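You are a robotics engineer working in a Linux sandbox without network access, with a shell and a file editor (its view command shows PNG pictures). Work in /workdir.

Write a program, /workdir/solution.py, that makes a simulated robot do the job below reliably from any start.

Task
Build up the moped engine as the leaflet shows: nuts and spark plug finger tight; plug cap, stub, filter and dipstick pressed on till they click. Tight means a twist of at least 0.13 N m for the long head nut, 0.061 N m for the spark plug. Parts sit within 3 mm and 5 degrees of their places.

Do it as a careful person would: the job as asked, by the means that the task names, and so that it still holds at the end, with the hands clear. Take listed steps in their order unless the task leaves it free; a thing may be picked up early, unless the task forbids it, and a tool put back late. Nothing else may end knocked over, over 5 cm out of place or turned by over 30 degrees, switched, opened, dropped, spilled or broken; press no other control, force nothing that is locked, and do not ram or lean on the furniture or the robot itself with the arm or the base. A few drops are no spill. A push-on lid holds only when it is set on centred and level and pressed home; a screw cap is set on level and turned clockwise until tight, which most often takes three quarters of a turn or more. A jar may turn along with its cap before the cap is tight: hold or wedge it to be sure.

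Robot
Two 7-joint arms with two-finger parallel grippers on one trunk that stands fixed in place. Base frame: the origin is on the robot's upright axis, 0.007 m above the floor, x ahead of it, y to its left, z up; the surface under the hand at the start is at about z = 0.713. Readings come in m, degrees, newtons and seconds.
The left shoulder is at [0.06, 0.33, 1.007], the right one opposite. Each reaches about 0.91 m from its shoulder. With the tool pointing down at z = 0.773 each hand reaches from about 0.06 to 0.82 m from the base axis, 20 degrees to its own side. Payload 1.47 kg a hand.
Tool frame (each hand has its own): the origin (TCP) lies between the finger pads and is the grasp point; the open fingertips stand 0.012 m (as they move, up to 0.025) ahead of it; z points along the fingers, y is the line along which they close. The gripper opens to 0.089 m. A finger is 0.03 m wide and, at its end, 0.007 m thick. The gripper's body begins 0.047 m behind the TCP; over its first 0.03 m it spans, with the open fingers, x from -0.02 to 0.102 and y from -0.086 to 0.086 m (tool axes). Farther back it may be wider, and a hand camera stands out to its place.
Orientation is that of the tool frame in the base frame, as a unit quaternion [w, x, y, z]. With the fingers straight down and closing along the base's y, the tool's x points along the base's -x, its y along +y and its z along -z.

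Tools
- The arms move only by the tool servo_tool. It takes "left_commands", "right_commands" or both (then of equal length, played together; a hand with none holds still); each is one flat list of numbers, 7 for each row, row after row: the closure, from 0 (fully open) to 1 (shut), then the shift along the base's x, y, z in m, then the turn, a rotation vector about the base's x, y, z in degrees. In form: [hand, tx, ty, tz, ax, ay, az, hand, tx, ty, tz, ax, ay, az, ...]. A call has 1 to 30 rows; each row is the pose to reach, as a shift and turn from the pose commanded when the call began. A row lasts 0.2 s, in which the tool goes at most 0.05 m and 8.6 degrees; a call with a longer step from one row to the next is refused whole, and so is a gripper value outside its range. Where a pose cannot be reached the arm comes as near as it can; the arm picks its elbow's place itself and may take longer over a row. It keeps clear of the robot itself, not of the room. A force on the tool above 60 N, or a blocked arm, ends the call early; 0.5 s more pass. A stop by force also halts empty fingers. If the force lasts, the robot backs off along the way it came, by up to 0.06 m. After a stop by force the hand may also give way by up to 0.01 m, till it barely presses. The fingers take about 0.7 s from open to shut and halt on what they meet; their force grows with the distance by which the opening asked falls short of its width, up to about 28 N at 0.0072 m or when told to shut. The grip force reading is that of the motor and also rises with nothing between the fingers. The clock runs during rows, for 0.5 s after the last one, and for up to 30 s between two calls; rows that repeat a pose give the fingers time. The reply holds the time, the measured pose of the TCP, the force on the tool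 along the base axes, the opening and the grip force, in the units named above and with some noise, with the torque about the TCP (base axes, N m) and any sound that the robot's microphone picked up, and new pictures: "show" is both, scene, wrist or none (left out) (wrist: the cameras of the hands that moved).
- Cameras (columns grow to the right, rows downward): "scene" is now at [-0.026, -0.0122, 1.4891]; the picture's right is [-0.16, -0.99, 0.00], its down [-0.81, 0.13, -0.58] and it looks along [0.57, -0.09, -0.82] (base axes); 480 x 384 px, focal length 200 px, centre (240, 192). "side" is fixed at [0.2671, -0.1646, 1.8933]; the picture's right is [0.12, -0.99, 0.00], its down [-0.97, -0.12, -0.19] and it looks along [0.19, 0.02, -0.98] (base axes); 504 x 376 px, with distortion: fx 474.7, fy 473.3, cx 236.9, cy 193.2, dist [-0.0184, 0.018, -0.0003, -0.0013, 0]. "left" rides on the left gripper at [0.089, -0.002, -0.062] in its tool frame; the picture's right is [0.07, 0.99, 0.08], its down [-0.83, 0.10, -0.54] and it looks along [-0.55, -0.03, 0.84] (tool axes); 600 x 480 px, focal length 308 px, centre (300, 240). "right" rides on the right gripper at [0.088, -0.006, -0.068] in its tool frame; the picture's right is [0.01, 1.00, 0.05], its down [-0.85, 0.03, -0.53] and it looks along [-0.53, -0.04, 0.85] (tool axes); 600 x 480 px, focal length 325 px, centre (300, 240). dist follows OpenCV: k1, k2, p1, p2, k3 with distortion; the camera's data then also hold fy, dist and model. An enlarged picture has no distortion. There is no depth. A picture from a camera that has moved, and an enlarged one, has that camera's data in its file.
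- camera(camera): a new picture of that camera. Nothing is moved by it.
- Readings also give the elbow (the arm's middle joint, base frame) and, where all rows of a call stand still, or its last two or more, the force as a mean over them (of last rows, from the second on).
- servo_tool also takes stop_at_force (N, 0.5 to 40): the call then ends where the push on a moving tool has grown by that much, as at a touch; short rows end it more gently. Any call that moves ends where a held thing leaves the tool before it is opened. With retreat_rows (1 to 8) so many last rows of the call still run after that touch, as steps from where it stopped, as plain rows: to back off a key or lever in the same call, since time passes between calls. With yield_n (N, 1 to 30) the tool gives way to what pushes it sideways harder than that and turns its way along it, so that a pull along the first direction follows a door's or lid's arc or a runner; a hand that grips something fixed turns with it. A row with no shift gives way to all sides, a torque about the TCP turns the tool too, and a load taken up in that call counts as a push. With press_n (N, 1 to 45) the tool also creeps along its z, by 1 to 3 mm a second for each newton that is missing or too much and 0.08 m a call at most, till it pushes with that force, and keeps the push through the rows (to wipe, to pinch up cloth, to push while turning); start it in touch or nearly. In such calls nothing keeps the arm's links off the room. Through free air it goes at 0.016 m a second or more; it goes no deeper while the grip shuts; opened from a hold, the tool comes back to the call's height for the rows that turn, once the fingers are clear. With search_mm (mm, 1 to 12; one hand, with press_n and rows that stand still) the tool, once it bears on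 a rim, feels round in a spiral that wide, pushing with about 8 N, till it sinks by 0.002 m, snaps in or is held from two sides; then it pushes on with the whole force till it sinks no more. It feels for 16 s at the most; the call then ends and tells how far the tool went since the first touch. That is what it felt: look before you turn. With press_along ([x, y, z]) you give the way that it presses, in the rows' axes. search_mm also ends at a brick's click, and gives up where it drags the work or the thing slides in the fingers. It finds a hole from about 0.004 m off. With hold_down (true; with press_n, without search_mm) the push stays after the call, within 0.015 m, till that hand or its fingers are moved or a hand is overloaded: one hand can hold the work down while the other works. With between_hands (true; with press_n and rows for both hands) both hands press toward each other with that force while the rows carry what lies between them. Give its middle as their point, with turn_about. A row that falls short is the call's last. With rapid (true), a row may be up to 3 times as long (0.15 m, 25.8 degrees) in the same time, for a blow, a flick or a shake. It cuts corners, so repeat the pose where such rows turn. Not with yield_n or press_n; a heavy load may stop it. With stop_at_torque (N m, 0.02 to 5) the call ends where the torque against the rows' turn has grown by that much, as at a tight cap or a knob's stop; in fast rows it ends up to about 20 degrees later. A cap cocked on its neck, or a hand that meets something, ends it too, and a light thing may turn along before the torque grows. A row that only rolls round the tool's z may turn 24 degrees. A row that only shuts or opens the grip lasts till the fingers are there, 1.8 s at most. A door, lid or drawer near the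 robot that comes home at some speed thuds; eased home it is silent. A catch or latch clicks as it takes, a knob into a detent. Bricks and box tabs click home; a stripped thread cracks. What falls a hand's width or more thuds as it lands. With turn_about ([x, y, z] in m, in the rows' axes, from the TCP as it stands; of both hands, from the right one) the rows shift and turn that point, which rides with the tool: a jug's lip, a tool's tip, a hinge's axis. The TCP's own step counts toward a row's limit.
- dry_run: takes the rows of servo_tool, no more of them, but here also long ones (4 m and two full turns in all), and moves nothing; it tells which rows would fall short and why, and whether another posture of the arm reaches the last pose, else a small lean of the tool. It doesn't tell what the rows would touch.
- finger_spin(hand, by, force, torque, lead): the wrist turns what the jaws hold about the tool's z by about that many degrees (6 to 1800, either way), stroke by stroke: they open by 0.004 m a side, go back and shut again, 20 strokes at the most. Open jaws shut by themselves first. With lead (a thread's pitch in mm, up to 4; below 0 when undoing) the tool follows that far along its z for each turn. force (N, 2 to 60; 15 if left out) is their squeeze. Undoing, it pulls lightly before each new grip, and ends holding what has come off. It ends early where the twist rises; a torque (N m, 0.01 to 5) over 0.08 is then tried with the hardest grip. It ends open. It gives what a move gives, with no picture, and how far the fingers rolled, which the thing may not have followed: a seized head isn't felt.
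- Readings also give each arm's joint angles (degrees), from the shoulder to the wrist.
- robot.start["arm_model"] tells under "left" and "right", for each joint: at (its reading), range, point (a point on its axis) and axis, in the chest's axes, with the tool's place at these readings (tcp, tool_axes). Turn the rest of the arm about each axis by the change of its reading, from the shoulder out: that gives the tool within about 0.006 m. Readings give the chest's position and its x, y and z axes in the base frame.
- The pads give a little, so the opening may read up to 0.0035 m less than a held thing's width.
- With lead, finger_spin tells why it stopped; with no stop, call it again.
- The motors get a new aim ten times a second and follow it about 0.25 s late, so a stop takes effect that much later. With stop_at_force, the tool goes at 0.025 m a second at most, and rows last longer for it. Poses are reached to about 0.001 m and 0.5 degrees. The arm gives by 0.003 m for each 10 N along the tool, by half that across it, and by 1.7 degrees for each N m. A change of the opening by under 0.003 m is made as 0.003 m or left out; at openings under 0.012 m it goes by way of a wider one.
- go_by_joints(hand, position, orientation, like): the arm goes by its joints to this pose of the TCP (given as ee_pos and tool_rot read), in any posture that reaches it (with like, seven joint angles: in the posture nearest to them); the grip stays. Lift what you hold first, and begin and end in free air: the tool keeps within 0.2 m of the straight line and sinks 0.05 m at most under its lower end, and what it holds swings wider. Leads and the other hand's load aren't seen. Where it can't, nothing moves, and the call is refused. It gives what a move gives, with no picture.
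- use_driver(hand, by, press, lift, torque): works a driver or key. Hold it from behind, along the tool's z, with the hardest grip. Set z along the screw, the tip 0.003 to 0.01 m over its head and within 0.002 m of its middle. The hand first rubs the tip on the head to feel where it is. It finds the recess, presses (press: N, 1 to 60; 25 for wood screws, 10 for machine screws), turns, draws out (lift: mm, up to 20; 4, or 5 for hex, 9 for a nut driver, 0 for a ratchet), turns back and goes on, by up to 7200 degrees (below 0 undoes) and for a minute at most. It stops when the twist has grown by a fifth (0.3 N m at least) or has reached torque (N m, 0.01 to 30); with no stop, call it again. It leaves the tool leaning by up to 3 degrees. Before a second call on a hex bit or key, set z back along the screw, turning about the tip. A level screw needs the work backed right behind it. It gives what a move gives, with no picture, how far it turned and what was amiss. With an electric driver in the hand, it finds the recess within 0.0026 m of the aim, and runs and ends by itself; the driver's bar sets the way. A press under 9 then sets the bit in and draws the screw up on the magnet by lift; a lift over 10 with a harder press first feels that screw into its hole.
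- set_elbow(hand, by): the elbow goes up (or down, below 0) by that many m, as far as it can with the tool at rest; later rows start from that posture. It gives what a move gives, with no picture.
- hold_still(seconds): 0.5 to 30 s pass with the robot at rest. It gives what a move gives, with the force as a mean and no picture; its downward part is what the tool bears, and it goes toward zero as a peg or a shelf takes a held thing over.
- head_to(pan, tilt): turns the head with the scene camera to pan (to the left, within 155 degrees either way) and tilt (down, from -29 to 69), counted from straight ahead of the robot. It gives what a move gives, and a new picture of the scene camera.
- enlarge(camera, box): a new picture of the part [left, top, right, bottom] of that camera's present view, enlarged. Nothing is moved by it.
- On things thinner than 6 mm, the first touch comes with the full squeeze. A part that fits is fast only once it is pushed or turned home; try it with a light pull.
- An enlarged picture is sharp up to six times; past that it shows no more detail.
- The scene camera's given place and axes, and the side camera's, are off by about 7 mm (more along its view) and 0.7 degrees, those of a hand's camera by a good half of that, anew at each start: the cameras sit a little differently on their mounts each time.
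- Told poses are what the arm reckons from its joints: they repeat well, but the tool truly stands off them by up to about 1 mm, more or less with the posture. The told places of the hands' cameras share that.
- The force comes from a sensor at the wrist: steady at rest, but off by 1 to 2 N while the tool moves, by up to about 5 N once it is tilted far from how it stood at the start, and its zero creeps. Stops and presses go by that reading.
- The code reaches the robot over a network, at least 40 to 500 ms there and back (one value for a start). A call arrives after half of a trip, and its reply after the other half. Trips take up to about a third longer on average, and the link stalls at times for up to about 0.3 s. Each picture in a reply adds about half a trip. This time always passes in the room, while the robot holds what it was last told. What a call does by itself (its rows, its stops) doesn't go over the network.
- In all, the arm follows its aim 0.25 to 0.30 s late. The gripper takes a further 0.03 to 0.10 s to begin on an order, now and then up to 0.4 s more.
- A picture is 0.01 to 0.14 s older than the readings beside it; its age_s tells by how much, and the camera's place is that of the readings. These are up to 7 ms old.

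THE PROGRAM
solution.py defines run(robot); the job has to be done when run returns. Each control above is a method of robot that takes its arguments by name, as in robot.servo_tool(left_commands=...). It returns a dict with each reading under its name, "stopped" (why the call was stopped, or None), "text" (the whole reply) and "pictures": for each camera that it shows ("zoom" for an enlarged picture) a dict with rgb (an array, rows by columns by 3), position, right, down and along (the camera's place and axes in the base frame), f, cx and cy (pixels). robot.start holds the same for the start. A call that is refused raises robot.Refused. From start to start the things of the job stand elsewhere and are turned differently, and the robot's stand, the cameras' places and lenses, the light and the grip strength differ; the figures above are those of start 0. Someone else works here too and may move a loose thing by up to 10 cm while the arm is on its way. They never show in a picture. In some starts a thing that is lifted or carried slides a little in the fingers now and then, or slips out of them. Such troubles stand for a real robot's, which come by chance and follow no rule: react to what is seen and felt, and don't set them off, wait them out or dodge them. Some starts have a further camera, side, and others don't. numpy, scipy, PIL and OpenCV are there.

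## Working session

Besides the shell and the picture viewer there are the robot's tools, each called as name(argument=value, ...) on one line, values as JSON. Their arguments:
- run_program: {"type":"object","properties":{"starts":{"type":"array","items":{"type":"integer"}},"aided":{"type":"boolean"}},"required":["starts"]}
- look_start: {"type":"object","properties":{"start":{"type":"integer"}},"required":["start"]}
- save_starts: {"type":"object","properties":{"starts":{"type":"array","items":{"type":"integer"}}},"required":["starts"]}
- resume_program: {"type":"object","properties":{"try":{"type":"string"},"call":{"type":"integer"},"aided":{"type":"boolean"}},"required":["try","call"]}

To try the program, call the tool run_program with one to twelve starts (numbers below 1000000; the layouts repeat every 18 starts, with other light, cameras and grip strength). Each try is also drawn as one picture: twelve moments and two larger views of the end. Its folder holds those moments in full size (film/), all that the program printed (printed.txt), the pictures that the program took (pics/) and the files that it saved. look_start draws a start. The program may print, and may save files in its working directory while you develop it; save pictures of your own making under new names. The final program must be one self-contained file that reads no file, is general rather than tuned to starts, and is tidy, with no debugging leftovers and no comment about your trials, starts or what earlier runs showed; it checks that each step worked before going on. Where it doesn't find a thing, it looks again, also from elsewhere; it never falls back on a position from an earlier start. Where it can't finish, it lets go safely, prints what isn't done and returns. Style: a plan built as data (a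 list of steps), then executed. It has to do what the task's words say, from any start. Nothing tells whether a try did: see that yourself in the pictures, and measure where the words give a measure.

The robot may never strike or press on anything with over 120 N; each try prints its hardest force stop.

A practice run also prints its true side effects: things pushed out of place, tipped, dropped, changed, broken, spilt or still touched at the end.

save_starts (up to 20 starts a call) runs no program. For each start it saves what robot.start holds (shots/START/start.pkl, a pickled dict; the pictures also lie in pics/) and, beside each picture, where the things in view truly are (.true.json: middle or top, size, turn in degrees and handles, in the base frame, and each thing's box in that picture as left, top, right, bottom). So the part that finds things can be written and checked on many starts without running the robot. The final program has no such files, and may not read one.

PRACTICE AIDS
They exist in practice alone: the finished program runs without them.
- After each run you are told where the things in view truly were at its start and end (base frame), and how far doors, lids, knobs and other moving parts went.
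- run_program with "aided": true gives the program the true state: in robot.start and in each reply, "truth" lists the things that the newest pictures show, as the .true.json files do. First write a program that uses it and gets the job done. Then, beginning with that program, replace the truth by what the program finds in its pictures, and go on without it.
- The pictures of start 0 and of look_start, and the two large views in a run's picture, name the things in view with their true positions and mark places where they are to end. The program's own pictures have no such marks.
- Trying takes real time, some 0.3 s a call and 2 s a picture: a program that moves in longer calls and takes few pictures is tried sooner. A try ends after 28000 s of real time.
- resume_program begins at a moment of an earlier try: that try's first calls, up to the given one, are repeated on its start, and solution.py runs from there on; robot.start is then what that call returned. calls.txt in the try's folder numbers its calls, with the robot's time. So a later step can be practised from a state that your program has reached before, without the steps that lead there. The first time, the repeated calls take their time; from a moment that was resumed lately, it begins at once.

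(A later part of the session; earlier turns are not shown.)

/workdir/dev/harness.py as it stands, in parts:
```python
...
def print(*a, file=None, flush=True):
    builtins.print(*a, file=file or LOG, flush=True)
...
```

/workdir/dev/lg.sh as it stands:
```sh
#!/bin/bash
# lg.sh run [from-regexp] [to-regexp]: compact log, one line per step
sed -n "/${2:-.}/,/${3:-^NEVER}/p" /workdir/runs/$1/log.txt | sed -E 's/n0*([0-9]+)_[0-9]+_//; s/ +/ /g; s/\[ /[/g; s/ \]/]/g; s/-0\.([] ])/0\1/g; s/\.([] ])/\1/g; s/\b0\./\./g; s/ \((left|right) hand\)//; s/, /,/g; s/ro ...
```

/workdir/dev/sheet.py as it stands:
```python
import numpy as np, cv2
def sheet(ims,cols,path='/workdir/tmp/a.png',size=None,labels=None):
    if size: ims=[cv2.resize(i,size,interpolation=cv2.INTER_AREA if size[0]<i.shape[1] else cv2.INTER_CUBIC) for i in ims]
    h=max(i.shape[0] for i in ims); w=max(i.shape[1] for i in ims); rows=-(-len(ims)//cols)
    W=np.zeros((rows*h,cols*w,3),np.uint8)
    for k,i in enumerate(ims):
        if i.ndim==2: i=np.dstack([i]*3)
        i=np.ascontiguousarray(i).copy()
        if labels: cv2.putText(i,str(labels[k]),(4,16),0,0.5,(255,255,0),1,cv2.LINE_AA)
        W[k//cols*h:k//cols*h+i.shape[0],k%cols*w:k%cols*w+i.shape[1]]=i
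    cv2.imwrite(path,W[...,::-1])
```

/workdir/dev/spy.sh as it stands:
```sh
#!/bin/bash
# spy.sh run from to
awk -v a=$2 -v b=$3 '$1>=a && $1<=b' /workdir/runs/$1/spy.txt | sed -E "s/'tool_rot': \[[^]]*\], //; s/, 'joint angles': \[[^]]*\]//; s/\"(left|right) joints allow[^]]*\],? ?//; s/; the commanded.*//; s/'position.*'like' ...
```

```bash
cd /workdir && dev/lg.sh 029_start54 "STEP 6" | cut -c1-2500; echo; dev/lg.sh 029_start59 "STEP 0" | cut -c1-2500; echo;  dev/lg.sh 029_start66 "STEP 0" | cut -c1-2500
```

```text
STEP 6 washer call 197 t 376.6 real 558;locate .78 [-4.4 -9.3 0];plan ((.16),'right',10,10);hover .86;gripped 15.3 [.3 -.2 -2.3];grip .80 [.8 -.4 -2.8] [.2 3 0];engine .65 [.6 -.6 .7];low 12.0 felt [-.3 1 13];grip .73 [-.3 -.2 .1] [0 .2 -.1];engine .60 [1.2 -.7 .5];after .71 [-1.2 -.3 -1.2] .3;
STEP 7 washer call 219 t 406.5 real 606;leads [((.59),([.364,-.44 ,.729])),((.24),([.364,.133,.729]))];locate .27 [-3.8 -8.6 0];locate .00 [-6.8 5.9 0];leads [((.7),([.353,-.355,.729])),((.34),([.363,-.441,.73]))];locate .88 [.5 .9 0];plan ((.43),'right',10,10);hover .78;gripped 14.7 [.5 -.6 -3.5];[292] go_by_joints REFUSED;[293] go_by_joints REFUSED;grip .83 [.3 0 -.4] [.2 2.8 0];engine .59 [1.4 -.8 -.8];low 12.0 felt [-.1 .7 13.3];grip .77 [.2 .2 .2] [.3 .1 0];engine .58 [1.6 -.7 -.6];after .79 [-1.4 -.2 3] .2;!washer is not home.;engine .71 [.6 -.9 -.3];after .89 [0 1.2 -4.3] .3;!washer is not home.;engine .74 [.5 -1 -.1];after .58 [.4 .7 -4.2] .0;!washer is not home.;locate .86 [-1.2 .6 0];plan None;!there is no room to grip the washer.;locate .84 [-.4 0 0];plan None;!there is no room to grip the washer.;locate .85 [0 0 0];plan None;!there is no room to grip the washer.;locate .85 [0 0 0];plan None;!there is no room to grip the washer.;locate .85 [-.1 .4 0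];plan None;!there is no room to grip the washer.;locate .89 [.5 -.2 0];plan None;!there is no room to grip the washer.;locate .88 [-.4 .3 0];plan None;!there is no room to grip the washer.;TROUBLE the washer could not be fitted ['steps','do'];


STEP 0 base gasket call 44 t 80.4 real 141;locate .98 [-.2 -.1 0];plan ((.48),'left',20,20);hover .95;gripped 58.1 [.2 .1 .7];[58] go_by_joints REFUSED;[59] go_by_joints REFUSED;grip .92 [.2 -.3 .3] [.5 -.3 0];engine .82 [.1 .5 0];low 43.5 felt [-.6 .4 43.4];grip .86 [-.1 .4 .1] [-.1 .3 -.1];engine .65 [-.4 0 -.1];engine .64 [-.8 0 .2];[79] F;slid [1 .1 36.5];engine .63 [-.5 -.3 -.1];after .71 [0 .7 37] .6;!base gasket is not home.;engine .69 [-.4 0 0];engine .69 [-.8 -.3 0];[92] F;slid [.9 .1 36.4];engine .67 [-.7 -.1 -.2];after .72 [0 .8 36.8] 1.0;!base gasket is not home.;engine .67 [-.5 -.1 0];engine .70 [-.6 0 .2];[105] F;slid [.5 .6 35.9];engine .68 [-.5 -.1 -.2];after .75 [0 .8 36.8] 1.3;!base gasket is not home.;locate .84 [1.3 .4 -.1];plan ((.29),'left',0,1);hover .77;[124] F;gripped 46.3 [3.4 0 7.3];!fingers did not get the base gasket.;locate .73 [-1.6 -.2 0];plan ((.23),'left',0,1);hover .61;[140] the held thing left the tool;gripped 46.3 [4.3 .2 4.9];!fingers did not get the base gasket.;locate .85 [-.1 .4 0];plan ((.24),'left',0,1);hover .35;!base gasket has been moved.;locate .57 [-.6 -.1 0];plan ((.22),'left',0,1);hover .44;[163] F;gripped 46.5 [5 0 5.8];!fingers did not get the base gasket.;locate .76 [.4 .4 0];plan ((.28),'left',0,1);hover .39;[178] F;gripped 46.5 [4.5 .5 5.8];!fingers did not get the base gasket.;locate .51 [.2 .7 0];plan ((.26),'left',0,1);hover .40;[193] F;[195] the held thing left the tool;gripped 46.3 [3.5 -.1 4.9];!fingers did not get the base gasket.;locate .61 [-.2 1.2 0];plan ((.27),'left',0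,1);hover .34;!base gasket has been moved.;TROUBLE the base gasket could not be fitted ['steps','do'];


STEP 0 base gasket call 44 t 82.7 real 239;locate .97 [0 -.2 0];plan ((.49),'left',10,10);hover .96;gripped 58.1 [.5 -.5 .5];[57] go_by_joints REFUSED;[57] go_by_joints REFUSED;[59] go_by_joints REFUSED;grip .87 [-.1 0 .1] [0 -.1 -.2];engine .83 [.1 .1 .3];low 41.5 felt [.1 -.2 41];grip .78 [0 .1 -.2] [0 0 0];engine .66 [-.1 0 0];engine .68 [.1 .2 .2];[78] F;slid [-.5 -.3 32.2];engine .70 [-.1 .2 0];after .77 [1.1 -.1 33.1] 1.9;!base gasket is not home.;engine .67 [-.1 -.1 -.1];engine .74 [.1 .1 .4];[91] F;slid [-.1 0 27];engine .72 [.1 .2 .1];after .75 [1.1 -.1 27.9] 1.7;!base gasket is not home.;engine .66 [0 -.1 -.2];engine .73 [.2 0 .1];[104] F;slid [.3 -.1 22.6];engine .75 [.1 .3 .3];after .62 [1.1 -.1 22.5] .6;!base gasket is not home.;locate .71 [0 -.7 .2];plan None;aside .5 30 1.75 right 54;hover .80;[122] F;!fingers did not get the base gasket.;locate .77 [-.4 -.2 0];plan None;aside .51 30 1.55 right 54;hover .72;[133] F;!fingers did not get the base gasket.;locate .78 [.2 -.3 0];plan None;aside .53 30 1.56 right 54;hover .80;[142] F;!fingers did not get the base gasket.;locate .78 [-.2 -.1 0];plan None;aside .5 30 1.68 right 54;hover .79;[153] F;!fingers did not get the base gasket.;locate .84 [.3 .6 0];plan None;aside .51 30 2.46 right 54;hover .71;[164] F;!fingers did not get the base gasket.;locate .57 [-.3 0 0];plan None;aside .52 30 1.61 right 54;hover .78;[177] F;!fingers did not get the base gasket.;locate .77 [-.2 -.3 0];plan None;aside .5 30 1.54 right 54;hover .73;[188] F;!fingers did not get the base gasket.;TROUBLE the base gasket could not be fitted ['steps','do'];
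```

```bash
cd /workdir && dev/spy.sh 029_start59 62 84 330; echo; dev/spy.sh 029_start66 74 108 330 | grep -v -E "camera|enlarge"; grep survey runs/029_*/log.txt; ls runs/029_start59 | head -50
```

```text
62 141.6 enlarge camera: left box: [116.25 178.35 493.31 480.0] ->  1.59 times; it has an f cx and cy of its own: 
63 141.6 enlarge camera: left box: [138.75 7.23 462.97 266.6] ->  1.85 times; it has an f cx and cy of its own: 
64 146.7 stop_at_force: 15 left: ([1.0 -0.0045 0.0731 -0.0216 0.4724 -0.491 -0.089] 16) -> ee_pos: [0.4898 0.1662 0.9541] F: [-0.9 -0.1 -0.7] torque: [0.04 -0.14 -0.04] gap: 0.0549 gf: 27.9 
65 148.3 stop_at_force: 4 left: ([1.0 -0.0 0.0001 -0.0161 -0.0471 0.0476 -0.0204] 4) -> ee_pos: [0.4899 0.1663 0.9377] F: [-0.6 0.0 -0.5] torque: [0.01 -0.09 -0.01] gap: 0.0549 gf: 27.7 
66 154.4 stop_at_force: 4 left: ([1.0 -0.0001 0.0001 -0.0632 -0.0142 0.0168 -0.0261] 27) -> ee_pos: [0.4891 0.1668 0.8746] F: [-0.5 0.1 -0.8] torque: [0.03 -0.09 -0.01] gap: 0.0549 gf: 27.9 
67 154.4 enlarge camera: left box: [118.56 180.93 492.4 480.0] ->  1.60 times; it has an f cx and cy of its own: 
68 155.9 left: ([0.2796 0.0 0.0 0.0 0.0 0.0 0.0] 1) -> ee_pos: [0.4891 0.1667 0.8748] F: [-0.7 0.2 -0.8] mean force: [-0.59 0.14 -0.77] torque: [0.01 -0.1 -0.02] gap: 0.0637 gf: 0.0 
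69 160.2 stop_at_force: 15 left: ([0.2796 -0.0002 0.0 0.0891 0.0128 -0.0151 0.0235] 18) -> ee_pos: [0.4895 0.1667 0.964] F: [-0.3 -0.2 -0.3] torque: [0.03 -0.04 0.01] gap: 0.064 gf: 0.1 
70 163.8 go_by_joints hand: left : [3.17 -52.99 0.0 126.543 -0.002 106.445 3.169] -> ee_pos: [0.2401 0.3201 1.1503] F: [-0.4 -0.3 -0.3] torque: [0.02 -0.09 0.01] gap: 0.0637 gf: 0.2 
71 167.9 go_by_joints hand: right : [38.811 -12.152 -0.05 121.064 -52.758 92.78 74.507] -> ee_pos: [0.4583 -0.2661 1.103] F: [0.3 -0.3 0.0] torque: [0.03 0.03 -0.02] gap: 0.0889 gf: 0.0 
72 170.4 go_by_joints hand: right : [74.622 28.696 0.0 115.628 -105.616 79.059 145.813] -> ee_pos: [0.4228 0.1623 0.9426] F: [0.7 0.2 0.6] torque: [-0.02 0.08 -0.02] gap: 0.0889 gf: 0.1 
73 171.5 go_by_joints hand: right : [74.891 37.123 0.0 113.189 -106.403 80.852 151.618] -> ee_pos: [0.423 0.1618 0.8832] F: [0.3 -0.3 0.4] torque: [-0.02 0.06 0.06] gap: 0.0889 gf: 0.1 
74 172.6 right: ([0.2559 0.0 0.0 0.0 0.0 0.0 0.0] 1) -> ee_pos: [0.4231 0.1615 0.8829] F: [0.6 0.0 0.4] mean force: [0.55 0.08 0.38] torque: [-0.02 0.04 0.02] gap: 0.066 gf: 0.0 
75 172.6 camera camera: right ->  taken: 
76 176.3 stop_at_force: 4 right: ([0.2559 0.0593 0.0032 -0.0 -0.0 -0.0 0.1356] 12) -> ee_pos: [0.4819 0.1644 0.8829] F: [0.3 -0.1 0.1] torque: [-0.02 0.0 0.03] gap: 0.066 gf: 0.1 
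77 176.3 camera camera: right ->  taken: 
78 178.0 right: ([0.3983 0.0 0.0 0.0 0.0 0.0 0.0] 1) -> ee_pos: [0.4817 0.1644 0.883] F: [0.4 -0.1 0.1] mean force: [0.35 -0.12 0.12] torque: [-0.02 0.01 0.04] gap: 0.0541 gf: 0.2 
79 180.2 stop_at_force: 20 right: ([0.3983 -0.0001 0.0003 -0.0646 -0.0 0.0 0.2393] 13) -> ee_pos: [0.4826 0.1652 0.8653] F: [0.7 0.2 0.9] torque: [0.0 0.04 0.03] gap: 0.0541 gf: 0.5 stopped: "stopped in row 8 (right hand): force
80 182.9 press_n: 15 press_along: [0 0 -1] yield_n: 2 right: ([0.3983 0.0 0.0 0.0 0.0 0.0 0.0] 10) -> ee_pos: [0.4829 0.1649 0.8648] F: [-0.9 -0.5 15.7] mean force: [-1.32 -1.07 13.38] torque: [-0.12 0.04 0.05] gap: 0.0541 gf: 0.7 
81 184.3 stop_at_force: 20 right: ([0.3983 0.0002 -0.0002 0.0077 0.2028 -0.2857 0.1944] 2) -> ee_pos: [0.482 0.1636 0.865] F: [1.3 1.3 4.6] torque: [0.14 -0.06 0.05] gap: 0.0541 gf: 0.7 
82 185.4 right: ([0.2559 0.0 0.0 0.0 0.0 0.0 0.0] 1) -> ee_pos: [0.4833 0.161 0.8649] F: [1.5 -1.7 4.8] mean force: [1.44 -1.22 4.78] torque: [0.11 -0.01 -0.06] gap: 0.0655 gf: 0.0 
83 187.1 stop_at_force: 15 right: ([0.2559 -0.0014 0.0038 0.0184 -0.3443 0.6375 0.05] 4) -> ee_pos: [0.48 0.1669 0.881] F: [0.5 -0.2 0.5] torque: [-0.02 0.07 0.05] gap: 0.066 gf: 0.1 
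84 190.3 stop_at_force: 15 right: ([0.2559 -0.058 -0.0059 0.0023 -0.0785 -0.0836 -0.3575] 12) -> ee_pos: [0.4218 0.1612 0.8833] F: [0.4 0.1 0.1] torque: [-0.01 -0.01 0.0] gap: 0.066 gf: 0.1 

75 179.4 stop_at_force: 4 left: ([0.2559 -0.0067 -0.0596 0.0001 -0.0 0.0 -0.0483] 13) -> ee_pos: [0.4912 0.0794 0.8816] F: [-1.3 -2.5 -2.2] torque: [-0.33 0.03 -0.01] gap: 0.0669 gf: 0.1 
77 181.1 left: ([0.4468 0.0 0.0 0.0 0.0 0.0 0.0] 1) -> ee_pos: [0.4912 0.0797 0.8817] F: [-1.3 -2.5 -2.3] mean force: [-1.38 -2.56 -2.29] torque: [-0.34 0.04 -0.02] gap: 0.0488 gf: 0.1 
78 183.2 stop_at_force: 20 left: ([0.4468 -0.0 0.0004 -0.0649 0.0 -0.0 -0.0483] 13) -> ee_pos: [0.4915 0.08 0.8624] F: [-0.9 -2.7 -2.3] torque: [-0.34 0.04 -0.08] gap: 0.0488 gf: 0.1 stopped: "stopped in row 7 (left hand): force
79 185.9 press_n: 15 press_along: [0 0 -1] yield_n: 2 left: ([0.4468 0.0 0.0 0.0 0.0 0.0 0.0] 10) -> ee_pos: [0.4905 0.0798 0.8588] F: [-2.1 -2.1 14.1] mean force: [-2.93 -1.25 12.86] torque: [-0.5 0.08 -0.02] gap: 0.0493 gf: 1.6 
80 187.1 stop_at_force: 20 left: ([0.4468 0.0 0.0 0.008 0.0 0.0 0.0] 2) -> ee_pos: [0.4894 0.0808 0.8592] F: [0.1 -4.6 -1.8] torque: [-0.4 0.04 -0.09] gap: 0.0488 gf: 0.7 
81 188.2 left: ([0.2559 0.0 0.0 0.0 0.0 0.0 0.0] 1) -> ee_pos: [0.4886 0.0817 0.8591] F: [-1.1 -2.6 -2.5] mean force: [-1.07 -3.04 -2.14] torque: [-0.38 0.04 -0.06] gap: 0.066 gf: 0.0 
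82 189.9 stop_at_force: 15 left: ([0.2559 0.002 -0.001 0.0224 0.183 -0.0102 -0.0297] 5) -> ee_pos: [0.4907 0.0804 0.882] F: [-1.2 -2.6 -2.5] torque: [-0.38 0.03 -0.04] gap: 0.066 gf: 0.0 
83 193.1 stop_at_force: 15 left: ([0.2559 0.0068 0.0595 -0.0002 0.0242 0.0216 -0.006] 12) -> ee_pos: [0.4975 0.1402 0.8809] F: [-1.3 -2.7 -2.3] torque: [-0.34 0.04 -0.02] gap: 0.066 gf: 0.1 
85 194.8 go_by_joints hand: left : [-7.765 34.593 0.0 118.159 77.375 96.425 -153.461] -> ee_pos: [0.4976 0.1392 0.8809] F: [-1.1 -2.7 -2.3] torque: [-0.35 0.04 -0.06] gap: 0.066 gf: 0.1 
86 195.7 left: ([0.2559 0.0 0.0 0.0 0.0 0.0 0.0] 1) -> ee_pos: [0.4975 0.1392 0.881] F: [-1.1 -2.7 -2.3] mean force: [-1.1 -2.65 -2.33] torque: [-0.35 0.04 -0.06] gap: 0.066 gf: 0.1 
88 199.5 stop_at_force: 4 left: ([0.2559 -0.0067 -0.0596 0.0001 0.0602 0.0104 0.0119] 12) -> ee_pos: [0.4908 0.0795 0.8815] F: [-1.6 -2.2 -2.1] torque: [-0.32 0.03 0.03] gap: 0.066 gf: 0.0 
90 201.1 left: ([0.4468 0.0 0.0 0.0 0.0 0.0 0.0] 1) -> ee_pos: [0.4909 0.0799 0.8817] F: [-1.5 -2.3 -2.1] mean force: [-1.62 -2.26 -2.08] torque: [-0.31 0.03 0.01] gap: 0.0488 gf: 0.0 
91 203.4 stop_at_force: 20 left: ([0.4468 0.0001 0.0002 -0.0647 -0.0877 -0.0089 0.0394] 13) -> ee_pos: [0.4909 0.0798 0.8589] F: [-1.2 -2.6 -2.3] torque: [-0.35 0.04 -0.05] gap: 0.0488 gf: 0.1 stopped: "stopped in row 8 (left hand): force
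92 206.1 press_n: 15 press_along: [0 0 -1] yield_n: 2 left: ([0.4468 0.0 0.0 0.0 0.0 0.0 0.0] 10) -> ee_pos: [0.4909 0.08 0.8538] F: [-0.2 -3.3 13.9] mean force: [-1.67 -1.86 12.61] torque: [-0.52 0.04 -0.02] gap: 0.0493 gf: 0.9 
93 207.3 stop_at_force: 20 left: ([0.4468 0.0 0.0 0.008 0.0 0.0 0.0] 2) -> ee_pos: [0.4894 0.0811 0.8544] F: [-1.1 -3.5 -1.0] torque: [-0.42 -0.01 -0.07] gap: 0.0488 gf: 0.0 
94 208.4 left: ([0.2559 0.0 0.0 0.0 0.0 0.0 0.0] 1) -> ee_pos: [0.4896 0.0819 0.8538] F: [-1.2 -2.4 -2.5] mean force: [-1.49 -2.78 -1.74] torque: [-0.37 0.03 -0.04] gap: 0.066 gf: 0.1 
95 210.3 stop_at_force: 15 left: ([0.2559 0.0015 -0.0014 0.0276 0.5697 -0.0777 0.2056] 6) -> ee_pos: [0.4903 0.0804 0.8813] F: [-1.2 -2.5 -2.3] torque: [-0.35 0.03 -0.05] gap: 0.066 gf: 0.1 
96 213.5 stop_at_force: 15 left: ([0.2559 0.007 0.0595 0.0002 0.0 -0.0 -0.1217] 12) -> ee_pos: [0.4977 0.1405 0.8812] F: [-1.6 -2.6 -2.2] torque: [-0.33 0.02 0.02] gap: 0.066 gf: 0.1 
98 215.2 go_by_joints hand: left : [-7.763 34.592 0.0 118.138 77.38 96.429 -153.44] -> ee_pos: [0.4976 0.1401 0.8812] F: [-1.6 -2.7 -2.1] torque: [-0.32 0.03 0.02] gap: 0.066 gf: 0.1 
99 216.1 left: ([0.2559 0.0 0.0 0.0 0.0 0.0 0.0] 1) -> ee_pos: [0.4976 0.1401 0.8812] F: [-1.5 -2.7 -2.2] mean force: [-1.6 -2.68 -2.11] torque: [-0.33 0.03 0.01] gap: 0.066 gf: 0.1 
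101 220.0 stop_at_force: 4 left: ([0.2559 -0.0067 -0.0601 -0.0001 -0.0 0.0 -0.1947] 13) -> ee_pos: [0.4909 0.0793 0.8812] F: [-1.4 -2.7 -2.3] torque: [-0.35 0.04 -0.01] gap: 0.066 gf: 0.1 
103 221.7 left: ([0.4468 0.0 0.0 0.0 0.0 0.0 0.0] 1) -> ee_pos: [0.4911 0.0796 0.8813] F: [-1.4 -2.7 -2.4] mean force: [-1.42 -2.64 -2.35] torque: [-0.35 0.03 -0.01] gap: 0.0488 gf: 0.1 
104 224.1 stop_at_force: 20 left: ([0.4468 0.0002 0.0003 -0.0648 0.0 -0.0 0.1755] 13) -> ee_pos: [0.4913 0.0794 0.8536] F: [-1.3 -2.7 -2.4] torque: [-0.37 0.03 -0.03] gap: 0.0488 gf: 0.2 stopped: "stopped in row 9 (left hand): force
105 226.9 press_n: 15 press_along: [0 0 -1] yield_n: 2 left: ([0.4468 0.0 0.0 0.0 0.0 0.0 0.0] 10) -> ee_pos: [0.4915 0.0798 0.849] F: [-0.1 -2.7 13.4] mean force: [-1.41 -1.37 12.71] torque: [-0.51 0.03 -0.09] gap: 0.0488 gf: 0.1 
106 228.0 stop_at_force: 20 left: ([0.4468 0.0 0.0 0.008 0.0 0.0 0.0] 2) -> ee_pos: [0.4901 0.0807 0.8493] F: [-1.4 -2.5 0.3] torque: [-0.43 -0.04 -0.06] gap: 0.0488 gf: 0.0 
107 229.1 left: ([0.2559 0.0 0.0 0.0 0.0 0.0 0.0] 1) -> ee_pos: [0.4892 0.0811 0.849] F: [-1.1 -2.8 -2.4] mean force: [-1.42 -2.78 -1.46] torque: [-0.35 0.03 -0.07] gap: 0.066 gf: 0.1 
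108 231.2 stop_at_force: 15 left: ([0.2559 0.0014 -0.001 0.0322 0.1506 0.026 0.0993] 7) -> ee_pos: [0.4912 0.0804 0.8813] F: [-0.9 -2.6 -2.6] torque: [-0.4 0.03 -0.09] gap: 0.066 gf: 0.1 
runs/029_start54/log.txt:survey 47 86.6 1.043 [ 0.5378 -0.0612  0.7128] 20
runs/029_start55/log.txt:survey 44 88.0 1.04 [0.4279 0.0334 0.7154] 20
runs/029_start57/log.txt:survey 44 80.4 1.012 [0.4672 0.2258 0.7143] 20
runs/029_start58/log.txt:survey 45 88.8 0.934 [0.5941 0.1037 0.7189] 21
runs/029_start59/log.txt:survey 44 80.4 0.945 [0.4899 0.1653 0.7173] 21
runs/029_start63/log.txt:survey 46 101.6 0.997 [0.6321 0.0078 0.7255] 21
runs/029_start64/log.txt:survey 49 82.0 0.938 [0.6268 0.0325 0.7206] 21
runs/029_start66/log.txt:survey 44 82.7 0.944 [0.4901 0.072  0.7156] 21
runs/029_start67/log.txt:survey 45 85.0 0.963 [0.5507 0.0582 0.7181] 21
calls.txt
film
film.png
log.txt
n0047_001_locate.jpg
n0047_001_locate.pkl
n0051_002_hover.jpg
n0051_002_hover.pkl
n0062_003_grip.jpg
n0062_003_grip.pkl
n0063_004_engine.jpg
n0063_004_engine.pkl
n0067_005_grip.jpg
n0067_005_grip.pkl
n0075_006_engine.jpg
n0075_006_engine.pkl
n0077_007_engine.jpg
n0077_007_engine.pkl
n0085_008_engine.jpg
n0085_008_engine.pkl
n0085_009_after.jpg
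n0085_009_after.pkl
n0088_010_engine.jpg
n0088_010_engine.pkl
n0090_011_engine.jpg
n0090_011_engine.pkl
n0098_012_engine.jpg
n0098_012_engine.pkl
n0098_013_after.jpg
n0098_013_after.pkl
n0101_014_engine.jpg
n0101_014_engine.pkl
n0103_015_engine.jpg
n0103_015_engine.pkl
n0111_016_engine.jpg
n0111_016_engine.pkl
n0111_017_after.jpg
n0111_017_after.pkl
n0117_018_locate.jpg
n0117_018_locate.pkl
n0121_019_hover.jpg
n0121_019_hover.pkl
n0132_020_locate.jpg
n0132_020_locate.pkl
n0136_021_hover.jpg
n0136_021_hover.pkl
n0148_022_locate.jpg
n0148_022_locate.pkl
n0152_023_hover.jpg
n0152_023_hover.pkl
```

```bash
cd /workdir && for s in 54 55 57 58 63 64 67; do dev/lg.sh 029_start$s "STEP 0" "STEP 1" | cut -c1-700 | head -2; done
```

```text
STEP 0 base gasket call 47 t 86.6 real 242;locate .97 [.3 0 0];plan ((.22),'right',10,10);hover .97;gripped 57.8 [0 -.5 .1];grip .92 [1.2 -.2 .3] [.2 -.5 .1];engine .82 [.2 .1 -.1];low 49.0 felt [.3 -.1 49.8];grip .79 [.1 -.1 .1] [.2 -.1 0];engine .61 [.7 .5 .2];engine .72 [.8 1.1 .1];[76] F;slid [1.2 -1.5 .6];engine .66 [.7 .6 -.6];after .69 [.8 -.1 1.4] .3;

STEP 0 base gasket call 44 t 88.0 real 173;locate .89 [-.3 .1 .1];plan ((.21),'right',0,0);hover .80;gripped 58.1 [-.6 .5 .4];grip .80 [-.1 .2 -.1] [0 -.2 0];engine .70 [-.3 .3 .6];[62] F;low 37.0 felt [.5 .1 47.2];grip .69 [-.2 .1 -.1] [.1 0 .1];engine .56 [-.5 -.2 .2];engine .70 [-.5 .1 .4];[74] F;slid [.8 .4 .5];engine .52 [-.5 -.3 -.3];after .57 [0 1.2 1.6] .4;

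STEP 0 base gasket call 44 t 80.4 real 241;locate .97 [.2 .2 0];plan ((.47),'left',10,10);hover .89;gripped 58.1 [.3 .4 .2];[59] go_by_joints REFUSED;[60] go_by_joints REFUSED;grip .86 [-.1 0 .2] [.4 -.1 .2];engine .80 [.1 -.2 0];[67] F;low 46.5 felt [.5 -.1 47.4];grip .78 [.1 .2 .2] [0 .1 -.1];!right arm has no free way.;engine .60 [-.8 0 .3];engine .72 [-1 .1 .7];slid [1 1.1 .4];engine .62 [-.9 0 .1];after .57 [.1 .4 1.3] .3;

STEP 0 base gasket call 45 t 88.8 real 154;locate .94 [.7 -.7 .1];plan ((.42),'right',10,10);hover .85;gripped 58.1 [-.2 .2 .4];grip .82 [-.1 -.3 -.9] [-.5 -.2 .2];engine .77 [-.7 -.7 .5];low 41.0 felt [.4 -.7 41.3];grip .65 [.4 0 .1] [0 0 -.1];engine .64 [.1 .2 .6];engine .66 [0 .5 .6];[75] F;slid [.4 -.3 .1];engine .68 [-.1 .3 .2];after .66 [0 0 .3] .2;

STEP 0 base gasket call 46 t 101.6 real 228;locate .97 [-.3 .1 0];plan ((.34),'right',10,10);hover .91;gripped 58.3 [-.2 -.1 .5];grip .87 [.2 .3 .5] [-.2 -.2 .1];engine .82 [.1 .7 -.5];low 45.5 felt [-.3 .1 46];grip .77 [0 .1 -.2] [.1 0 .1];engine .64 [-.4 .8 .3];engine .72 [-.3 .9 .5];slid [.3 0 -.1];engine .66 [-.4 1.1 .1];after .66 [1.1 -.1 .9] .3;

STEP 0 base gasket call 49 t 82.0 real 160;locate .87 [1.3 .6 -.1];plan ((.29),'right',10,10);hover .84;gripped 58.0 [-.5 .3 .1];grip .85 [-1 .3 2.3] [.1 .1 .1];engine .79 [1.6 1.3 -2];low 38.5 felt [.2 .2 39.9];grip .76 [.2 .4 .1] [0 0 .1];engine .56 [1.3 2.2 .3];engine .68 [1.4 1.8 .2];[79] F;slid [1.6 -1 -.1];engine .57 [1.5 2.4 0];after .62 [.8 .1 1.2] .3;

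STEP 0 base gasket call 45 t 85.0 real 196;locate .93 [-.4 .5 .1];plan ((.38),'right',20,20);hover .93;gripped 58.0 [-.3 .3 .6];grip .87 [-.2 0 -1] [-.3 0 -.1];engine .75 [-.1 .5 -.1];low 45.5 felt [.4 .4 45.5];grip .74 [-.4 -.2 -.2] [0 0 0];engine .61 [-.2 .9 .3];engine .62 [-.1 1 .7];slid [.9 1.9 .5];engine .60 [-.1 .8 .1];after .51 [0 .4 2] .6;
```

```bash
cd /workdir && cat dev/show.py | head -20; ls runs/029_start66/*.jpg | head -20; python dev/show.py 2 800 runs/029_start59/n0077_007_engine.jpg runs/029_start59/n0085_009_after.jpg runs/029_start66/n0076_007_engine.jpg runs/029_start66/n0084_009_after.jpg
```

```text
"""show.py cols width files..."""
import sys,cv2; sys.path.insert(0,'/workdir/dev')
from sheet import sheet
c,w=int(sys.argv[1]),int(sys.argv[2]); F=sys.argv[3:]
sheet([cv2.imread(f)[...,::-1] for f in F],c,size=(w,w*4//5),labels=[f.split('start')[-1][:-4] for f in F])
runs/029_start66/n0047_001_locate.jpg
runs/029_start66/n0051_002_hover.jpg
runs/029_start66/n0062_003_grip.jpg
runs/029_start66/n0063_004_engine.jpg
runs/029_start66/n0067_005_grip.jpg
runs/029_start66/n0074_006_engine.jpg
runs/029_start66/n0076_007_engine.jpg
runs/029_start66/n0084_008_engine.jpg
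runs/029_start66/n0084_009_after.jpg
runs/029_start66/n0087_010_engine.jpg
runs/029_start66/n0089_011_engine.jpg
runs/029_start66/n0097_012_engine.jpg
runs/029_start66/n0097_013_after.jpg
runs/029_start66/n0100_014_engine.jpg
runs/029_start66/n0102_015_engine.jpg
runs/029_start66/n0110_016_engine.jpg
runs/029_start66/n0110_017_after.jpg
runs/029_start66/n0115_018_locate.jpg
runs/029_start66/n0120_019_hover.jpg
runs/029_start66/n0127_020_locate.jpg
```

View /workdir/tmp/a.png

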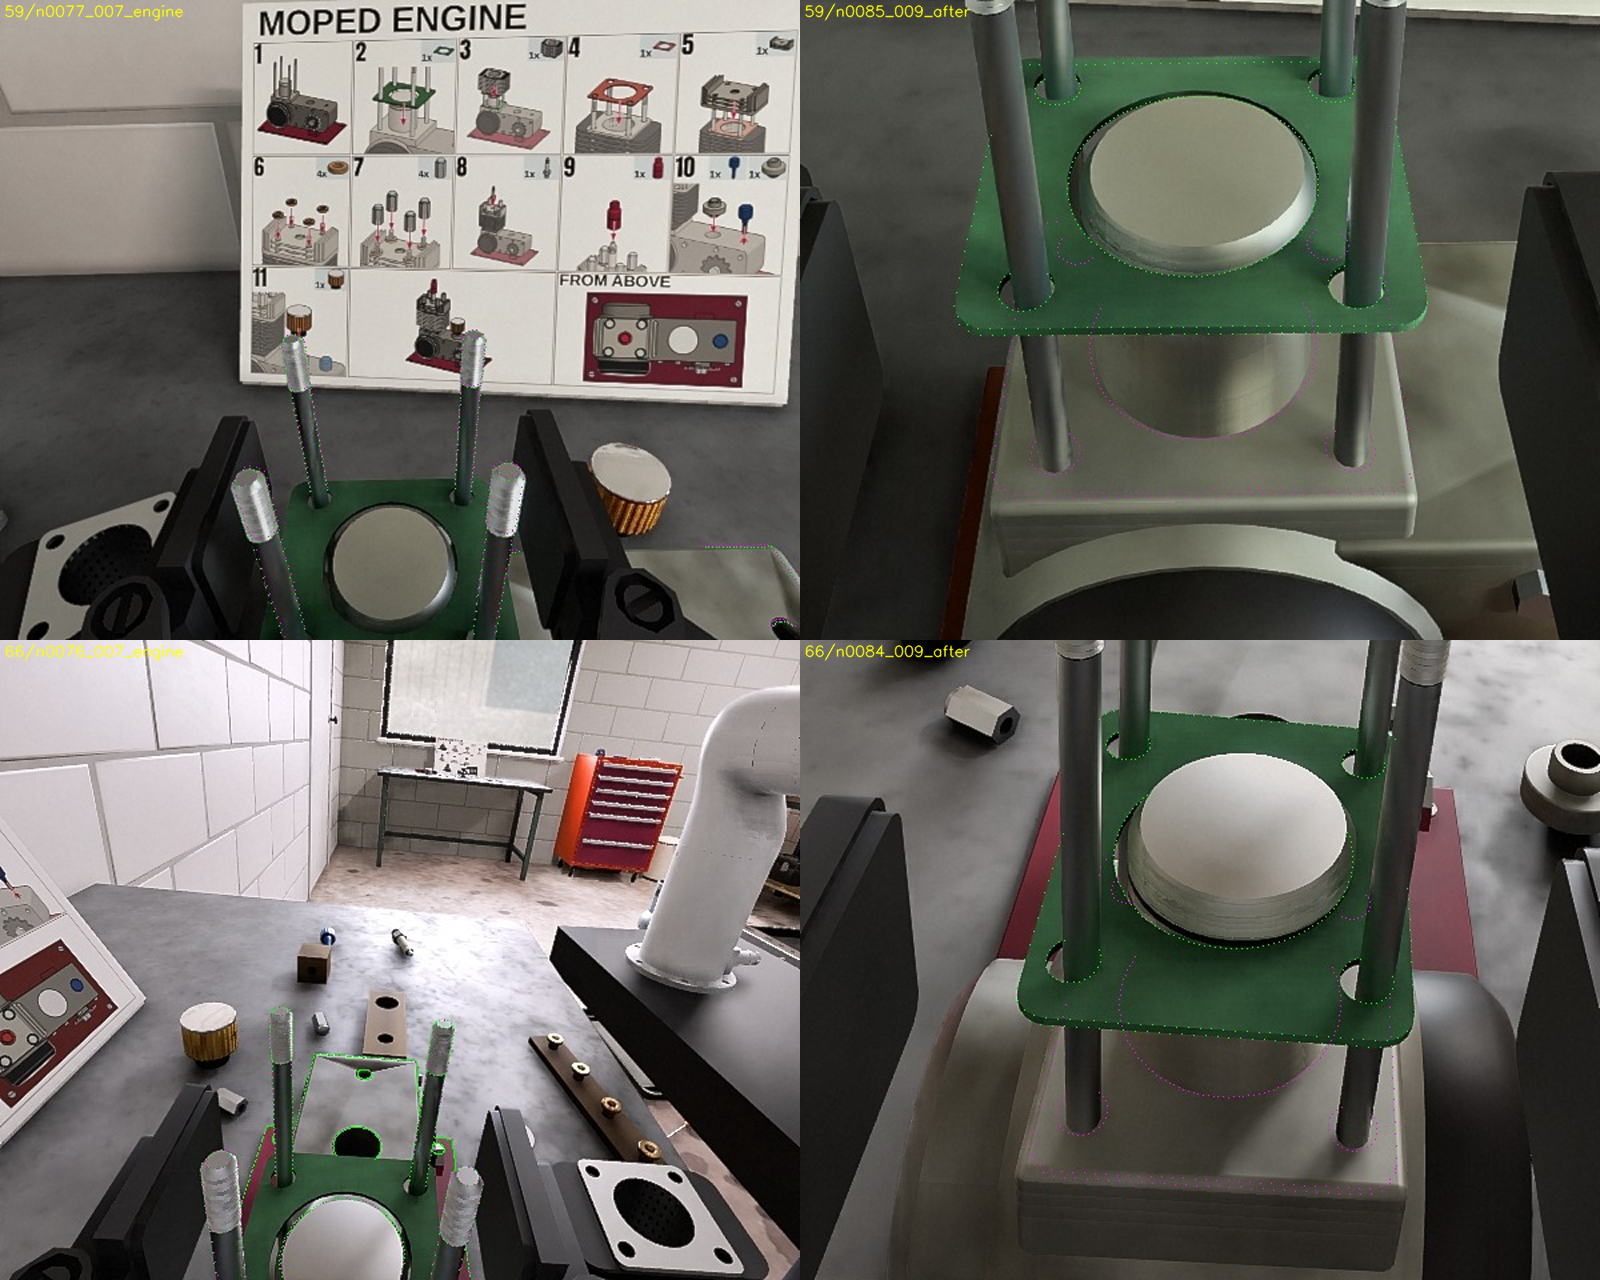

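```bash
cd /workdir && cat > solution.py <<'EOF'
import numpy as np
def run(robot):
    s=robot.start
    h='left' if s['left_ee_pos'][2]<s['right_ee_pos'][2] else 'right'
    c=1-s[h+'_finger_gap']/0.0887; p0=np.array(s[h+'_ee_pos']); tot=0
    out=open('log.txt','w')
    for k in range(45):
        d=0.008 if k==0 else 0.002; tot+=d
        r=robot.servo_tool(**{h+'_commands':[c,0,0,-d,0,0,0]*2})
        print(round(tot*1e3),((np.array(r[h+'_ee_pos'])-p0)*1e3).round(1),r[h+'_wrist_force'],r[h+'_torque'],r[h+'_tool_rot'],r['stopped'],r.get('heard'),file=out,flush=True)
        if r[h+'_wrist_force'][2]>35: break
EOF
```

```text
(no output)
```

resume_program(try="029_start59", call=78)

```text
start 59: the program ran to its end; ended at 220 s after 35 calls; force stops 0; side effects: eng base gasket is still touched; picture: runs/030_start59/film.png
truly, at the start (base frame, m): base gasket middle [0.325, 0.4, 0.734], turned -88.0 degrees; finned cylinder barrel middle [0.525, 0.297, 0.749], turned 117.0 degrees; copper head gasket middle [0.353, 0.303, 0.734], turned -76.0 degrees; cylinder head middle [0.55, 0.458, 0.733], turned -18.0 degrees; thick washer middle [0.381, -0.114, 0.734], turned 120.0 degrees; thick washer middle [0.379, -0.157, 0.734], turned -90.0 degrees; thick washer middle [0.378, -0.201, 0.734], turned -82.0 degrees; thick washer middle [0.377, -0.244, 0.734], turned 70.0 degrees; long head nut middle [0.329, 0.162, 0.724], turned -172.0 degrees; long head nut middle [0.318, -0.007, 0.724], turned -134.0 degrees; long head nut middle [0.43, -0.276, 0.724], turned 137.0 degrees; long head nut middle [0.313, -0.203, 0.724], turned 50.0 degrees; spark plug middle [0.366, 0.061, 0.725], turned -144.0 degrees; spark plug cap middle [0.464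, -0.314, 0.727], turned -8.0 degrees; intake stub middle [0.559, -0.33, 0.731], turned -89.0 degrees; air filter middle [0.6, 0.04, 0.739], turned 58.0 degrees
truly, at the end (base frame, m): base gasket middle [0.491, 0.166, 0.814], turned 94.0 degrees; finned cylinder barrel middle [0.525, 0.297, 0.749], turned 117.0 degrees; copper head gasket middle [0.353, 0.303, 0.734], turned -76.0 degrees; cylinder head middle [0.55, 0.458, 0.733], turned -18.0 degrees; thick washer middle [0.381, -0.114, 0.734], turned 120.0 degrees; thick washer middle [0.379, -0.157, 0.734], turned -90.0 degrees; thick washer middle [0.378, -0.201, 0.734], turned -82.0 degrees; thick washer middle [0.377, -0.244, 0.734], turned 70.0 degrees; long head nut middle [0.329, 0.162, 0.724], turned -172.0 degrees; long head nut middle [0.318, -0.007, 0.724], turned -134.0 degrees; long head nut middle [0.43, -0.276, 0.724], turned 137.0 degrees; long head nut middle [0.313, -0.203, 0.724], turned 50.0 degrees; spark plug middle [0.366, 0.061, 0.725], turned -144.0 degrees; spark plug cap middle [0.464, -0.314, 0.727], turned -8.0 degrees; intake stub middle [0.559, -0.33, 0.731], turned -89.0 degrees; air filter middle [0.6, 0.04, 0.739], turned 58.0 degrees
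```

```bash
cd /workdir && ls -d runs/03*; cat runs/030*/log.txt; sed -n 76,82p runs/029_start59/calls.txt | cut -c1-200
```

```text
runs/030_start59
8 [-0.2  0.2 -7.7] [0.3, 0.1, 0.6] [-0.02, 0.07, 0.0] [-0.022, 0.707, 0.022, 0.707] None None
10 [  0.   -0.1 -10.1] [0.6, -0.1, 0.3] [-0.02, 0.04, 0.04] [-0.022, 0.707, 0.022, 0.707] None None
12 [  0.1   0.3 -12. ] [0.7, -0.1, 0.1] [-0.01, 0.01, 0.04] [-0.022, 0.707, 0.022, 0.707] None None
14 [  0.    0.  -13.9] [0.8, 0.0, 0.4] [-0.02, 0.05, 0.02] [-0.022, 0.707, 0.022, 0.707] None None
16 [  0.1   0.  -16.1] [0.4, -0.2, 1.3] [0.0, 0.08, 0.04] [-0.022, 0.707, 0.022, 0.707] None None
18 [  0.1   0.1 -16.5] [-0.4, -1.1, 3.7] [-0.02, 0.09, 0.05] [-0.025, 0.707, 0.025, 0.707] None None
20 [  0.1   0.1 -16.6] [-1.2, -1.9, 5.7] [-0.05, 0.06, 0.02] [-0.022, 0.707, 0.022, 0.707] None None
22 [  0.2   0.1 -16.5] [-2.4, -2.9, 8.6] [-0.07, 0.06, 0.01] [-0.021, 0.706, 0.021, 0.707] None None
24 [  0.2   0.1 -16.6] [-2.8, -2.4, 11.3] [-0.06, 0.04, 0.01] [-0.022, 0.705, 0.02, 0.709] None None
26 [  0.3   0.2 -16.9] [-3.7, -3.3, 14.1] [-0.07, 0.05, 0.05] [-0.023, 0.704, 0.019, 0.709] None None
28 [  0.3   0.3 -17.2] [-5.0, -4.6, 17.2] [-0.09, 0.01, 0.04] [-0.023, 0.702, 0.019, 0.711] None None
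30 [  0.4   0.4 -17.5] [-6.2, -5.7, 20.3] [-0.13, 0.01, 0.04] [-0.023, 0.702, 0.018, 0.712] None None
32 [  0.5   0.5 -17.5] [-6.9, -6.4, 21.8] [-0.12, -0.02, 0.03] [-0.023, 0.701, 0.018, 0.712] None None
34 [  0.8   0.8 -18.2] [-6.6, -6.4, 24.3] [-0.19, -0.03, -0.08] [-0.024, 0.701, 0.017, 0.713] None None
36 [  0.8   0.8 -18.3] [-7.9, -7.9, 27.3] [-0.18, -0.02, -0.03] [-0.025, 0.7, 0.016, 0.713] None None
38 [  0.8   0.8 -18.4] [-9.0, -9.0, 30.4] [-0.22, 0.0, -0.03] [-0.025, 0.7, 0.016, 0.714] None None
40 [  0.8   0.9 -19.8] [-9.2, -8.8, 31.1] [-0.23, 0.04, -0.09] [-0.025, 0.7, 0.016, 0.714] None None
42 [  0.8   0.8 -21.9] [-9.2, -9.1, 31.5] [-0.24, 0.08, -0.05] [-0.025, 0.7, 0.016, 0.714] None None
44 [  0.8   0.6 -23.9] [-9.2, -8.9, 31.3] [-0.24, 0.07, -0.07] [-0.025, 0.7, 0.016, 0.714] None None
46 [  0.9   0.5 -25.9] [-9.2, -9.0, 31.1] [-0.22, 0.0, -0.05] [-0.026, 0.7, 0.016, 0.714] None None
48 [  1.2   0.7 -28.1] [-9.3, -9.0, 31.6] [-0.22, 0.08, -0.06] [-0.026, 0.699, 0.016, 0.714] None None
50 [  1.1   0.6 -30.1] [-9.6, -9.9, 31.5] [-0.24, 0.05, 0.04] [-0.026, 0.7, 0.016, 0.714] None None
52 [  1.1   0.7 -32.1] [-9.8, -10.0, 32.0] [-0.25, 0.1, 0.01] [-0.026, 0.7, 0.016, 0.714] None None
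54 [  1.1   0.6 -34. ] [-9.9, -10.0, 32.0] [-0.24, 0.11, -0.01] [-0.026, 0.699, 0.016, 0.714] None None
56 [  1.2   0.8 -35.7] [-10.0, -9.8, 31.9] [-0.25, 0.08, -0.03] [-0.025, 0.699, 0.016, 0.714] None None
58 [  1.2   0.8 -37.8] [-9.5, -9.4, 31.7] [-0.24, 0.07, -0.05] [-0.025, 0.7, 0.017, 0.714] None None
60 [  1.1   0.9 -40.4] [-9.6, -9.4, 31.4] [-0.24, 0.04, -0.04] [-0.025, 0.7, 0.017, 0.713] None None
62 [  1.2   1.  -42.6] [-9.5, -9.7, 31.6] [-0.25, 0.07, 0.01] [-0.025, 0.7, 0.017, 0.714] None None
64 [  1.3   1.  -44.3] [-10.0, -10.2, 32.2] [-0.26, 0.1, 0.02] [-0.025, 0.7, 0.017, 0.714] None None
66 [  1.4   1.1 -46.6] [-9.6, -9.6, 31.9] [-0.24, 0.11, -0.01] [-0.025, 0.7, 0.017, 0.713] None None
68 [  1.6   1.  -48.3] [-9.8, -9.9, 32.1] [-0.25, 0.11, 0.02] [-0.025, 0.7, 0.017, 0.713] None None
70 [  1.4   1.1 -50.7] [-10.0, -10.1, 32.1] [-0.25, 0.09, 0.01] [-0.025, 0.7, 0.017, 0.714] None None
72 [  1.4   1.  -52.2] [-9.9, -9.9, 31.8] [-0.25, 0.08, -0.01] [-0.025, 0.7, 0.016, 0.714] None None
74 [  1.4   1.4 -53.4] [-10.7, -10.5, 34.5] [-0.4, 0.17, -0.07] [-0.024, 0.7, 0.018, 0.713] None None
76 [  2.3   2.2 -53.4] [-12.7, -13.1, 38.4] [-0.84, 0.35, -0.07] [-0.019, 0.7, 0.017, 0.714] None None
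76 176.3 s servo_tool
77 176.5 s camera
78 178.0 s servo_tool
79 180.2 s servo_tool
80 182.9 s servo_tool
81 184.3 s servo_tool
82 185.4 s servo_tool
```

```bash
cd /workdir && F=$(ls runs/029_start54/*after.jpg | tail -4); python dev/show.py 2 700 $F; dev/lg.sh 029_start55 "STEP 5" | cut -c1-2500;  dev/lg.sh 029_start54 "STEP 4" "STEP 6" | cut -c1-2500
```

```text
STEP 5 washer call 214 t 452.0 real 562;locate .63 [-.1 .1 0];plan ((.36),'left',10,10);hover .52;gripped 15.0 [.5 .3 -2.9];grip .65 [.1 -.3 -.9] [.1 2.6 0];engine .63 [.3 .5 .3];low 11.5 felt [0 0 11.5];grip .64 [.1 0 -.3] [.1 .2 .1];engine .68 [.3 .4 .4];after .69 [-.5 -.1 -.9] .4;
STEP 6 washer call 237 t 487.1 real 603;locate .00 [.5 .6 0];leads [((.22),([.386,-.318,.729])),((.19),([.273,-.364,.716]))];locate .11 [-1.2 -3.7 0];leads [((.27),([.322,.216,.731])),((.22),([.271,-.204,.717]))];locate .17 [1.1 .7 0];locate .00 [.1 1.6 0];!no washer is to be seen.;leads [((.33),([.277,-.246,.716])),((.24),([.279,-.244,.731]))];locate .00 [0 -8.5 0];locate .15 [-3.9 -7.5 0];leads [((.27),([.319,.216,.729])),((.26),([.364,-.233,.733]))];locate .23 [4 .5 0];locate .00 [.1 -.2 0];!no washer is to be seen.;leads [((.19),([.283,-.218,.715])),((.19),([.386,-.315,.731]))];leads [((.26),([.322,.216,.732])),((.25),([.364,-.232,.733]))];locate .24 [.3 .7 0];locate .00 [.4 -.1 0];!no washer is to be seen.;leads [((.19),([.258,-.19 ,.715])),((.18),([.386,-.316,.73]))];leads [((.26),([.322,.216,.732])),((.23),([.272,-.203,.718]))];locate .24 [.8 .7 0];locate .18 [1.3 -1.4 0];!no washer is to be seen.;leads [((.33),([.279,-.247,.717])),((.24),([.327,.031,.731]))];locate .00 [-2.1 -5.4 0];locate .09 [-2.4 8.7 0];leads [((.28),([.319,.216,.729])),((.2),([.258,-.193,.715]))];locate .14 [3.6 .4 0];!no washer is to be seen.;leads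 [((.24),([.322,.216,.732])),((.2),([.258,-.191,.715]))];locate .24 [.6 .8 0];leads [((.22),([.41 ,-.305,.73])),((.21),([.258,-.193,.715]))];locate .10 [3.6 1.1 0];locate .08 [2.7 4.9 0];!no washer is to be seen.;leads [((.28),([.298,.101,.731])),((.27),([.301,.048,.731]))];locate .07 [1 3.6 0];locate .21 [-1.3 1.5 0];leads [((.3),([.323,.216,.729])),((.21),([.258,-.193,.715]))];locate .15 [-.3 .7 0];locate .12 [2.5 4.8 0];!no washer is to be seen.;leads [((.47),([.319,.209,.731])),((.25),([.302,.102,.731]))];locate .24 [3.7 7.5 0];locate .03 [-3.7 3.3 0];leads [((.27),([.321,.216,.731])),((.22),([.271,-.205,.717]))];locate .25 [1.5 .8 0];locate .17 [2.5 0 0];!no washer is to be seen.;leads [((.23),([.386,-.314,.732])),((.21),([.41 ,-.304,.731]))];locate .08 [.9 -1.7 0];locate .09 [.1 -2.3 0];leads [((.27),([.323,.216,.729])),((.21),([.258,-.193,.715]))];locate .16 [-.1 .4 0];locate .06 [1.5 2.3 0];!no washer is to be seen.;leads [((.21),([.387,-.316,.73])),((.18),([.256,-.191,.715]))];locate .00 [0 -.5 0];leads [((.2),([.272,-.203,.718])),((.19),([.258,-.193,.715]))];!no washer is to be seen.;TROUBLE the washer could not be fitted ['steps','do'];

STEP 4 washer call 151 t 309.6 real 484;locate .79 [0 1.6 0];plan ((.4),'right',10,10);hover .73;gripped 14.1 [-.2 -.1 -2.4];grip .76 [-.2 -.3 -1.1] [-.2 3.7 0];engine .75 [.3 -.4 1.3];low 12.0 felt [0 -.4 12];grip .74 [.3 .1 -.2] [.1 .2 0];engine .74 [.4 -.3 1.4];after .70 [.3 .2 -1.8] .4;
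STEP 5 washer call 174 t 344.1 real 521;locate .89 [.1 1.4 0];plan ((.26),'right',10,10);hover .82;gripped 15.3 [.1 -.2 -2.8];grip .78 [-.2 -.6 .1] [.2 3.2 -.1];engine .72 [.5 -.7 .6];low 3.0 felt [0 .8 3.1];grip .55 [0 -.1 .3] [0 0 0];engine .73 [.4 -.7 .6];after .79 [-.1 0 -.2] .5;
STEP 6 washer call 197 t 376.6 real 558;
```

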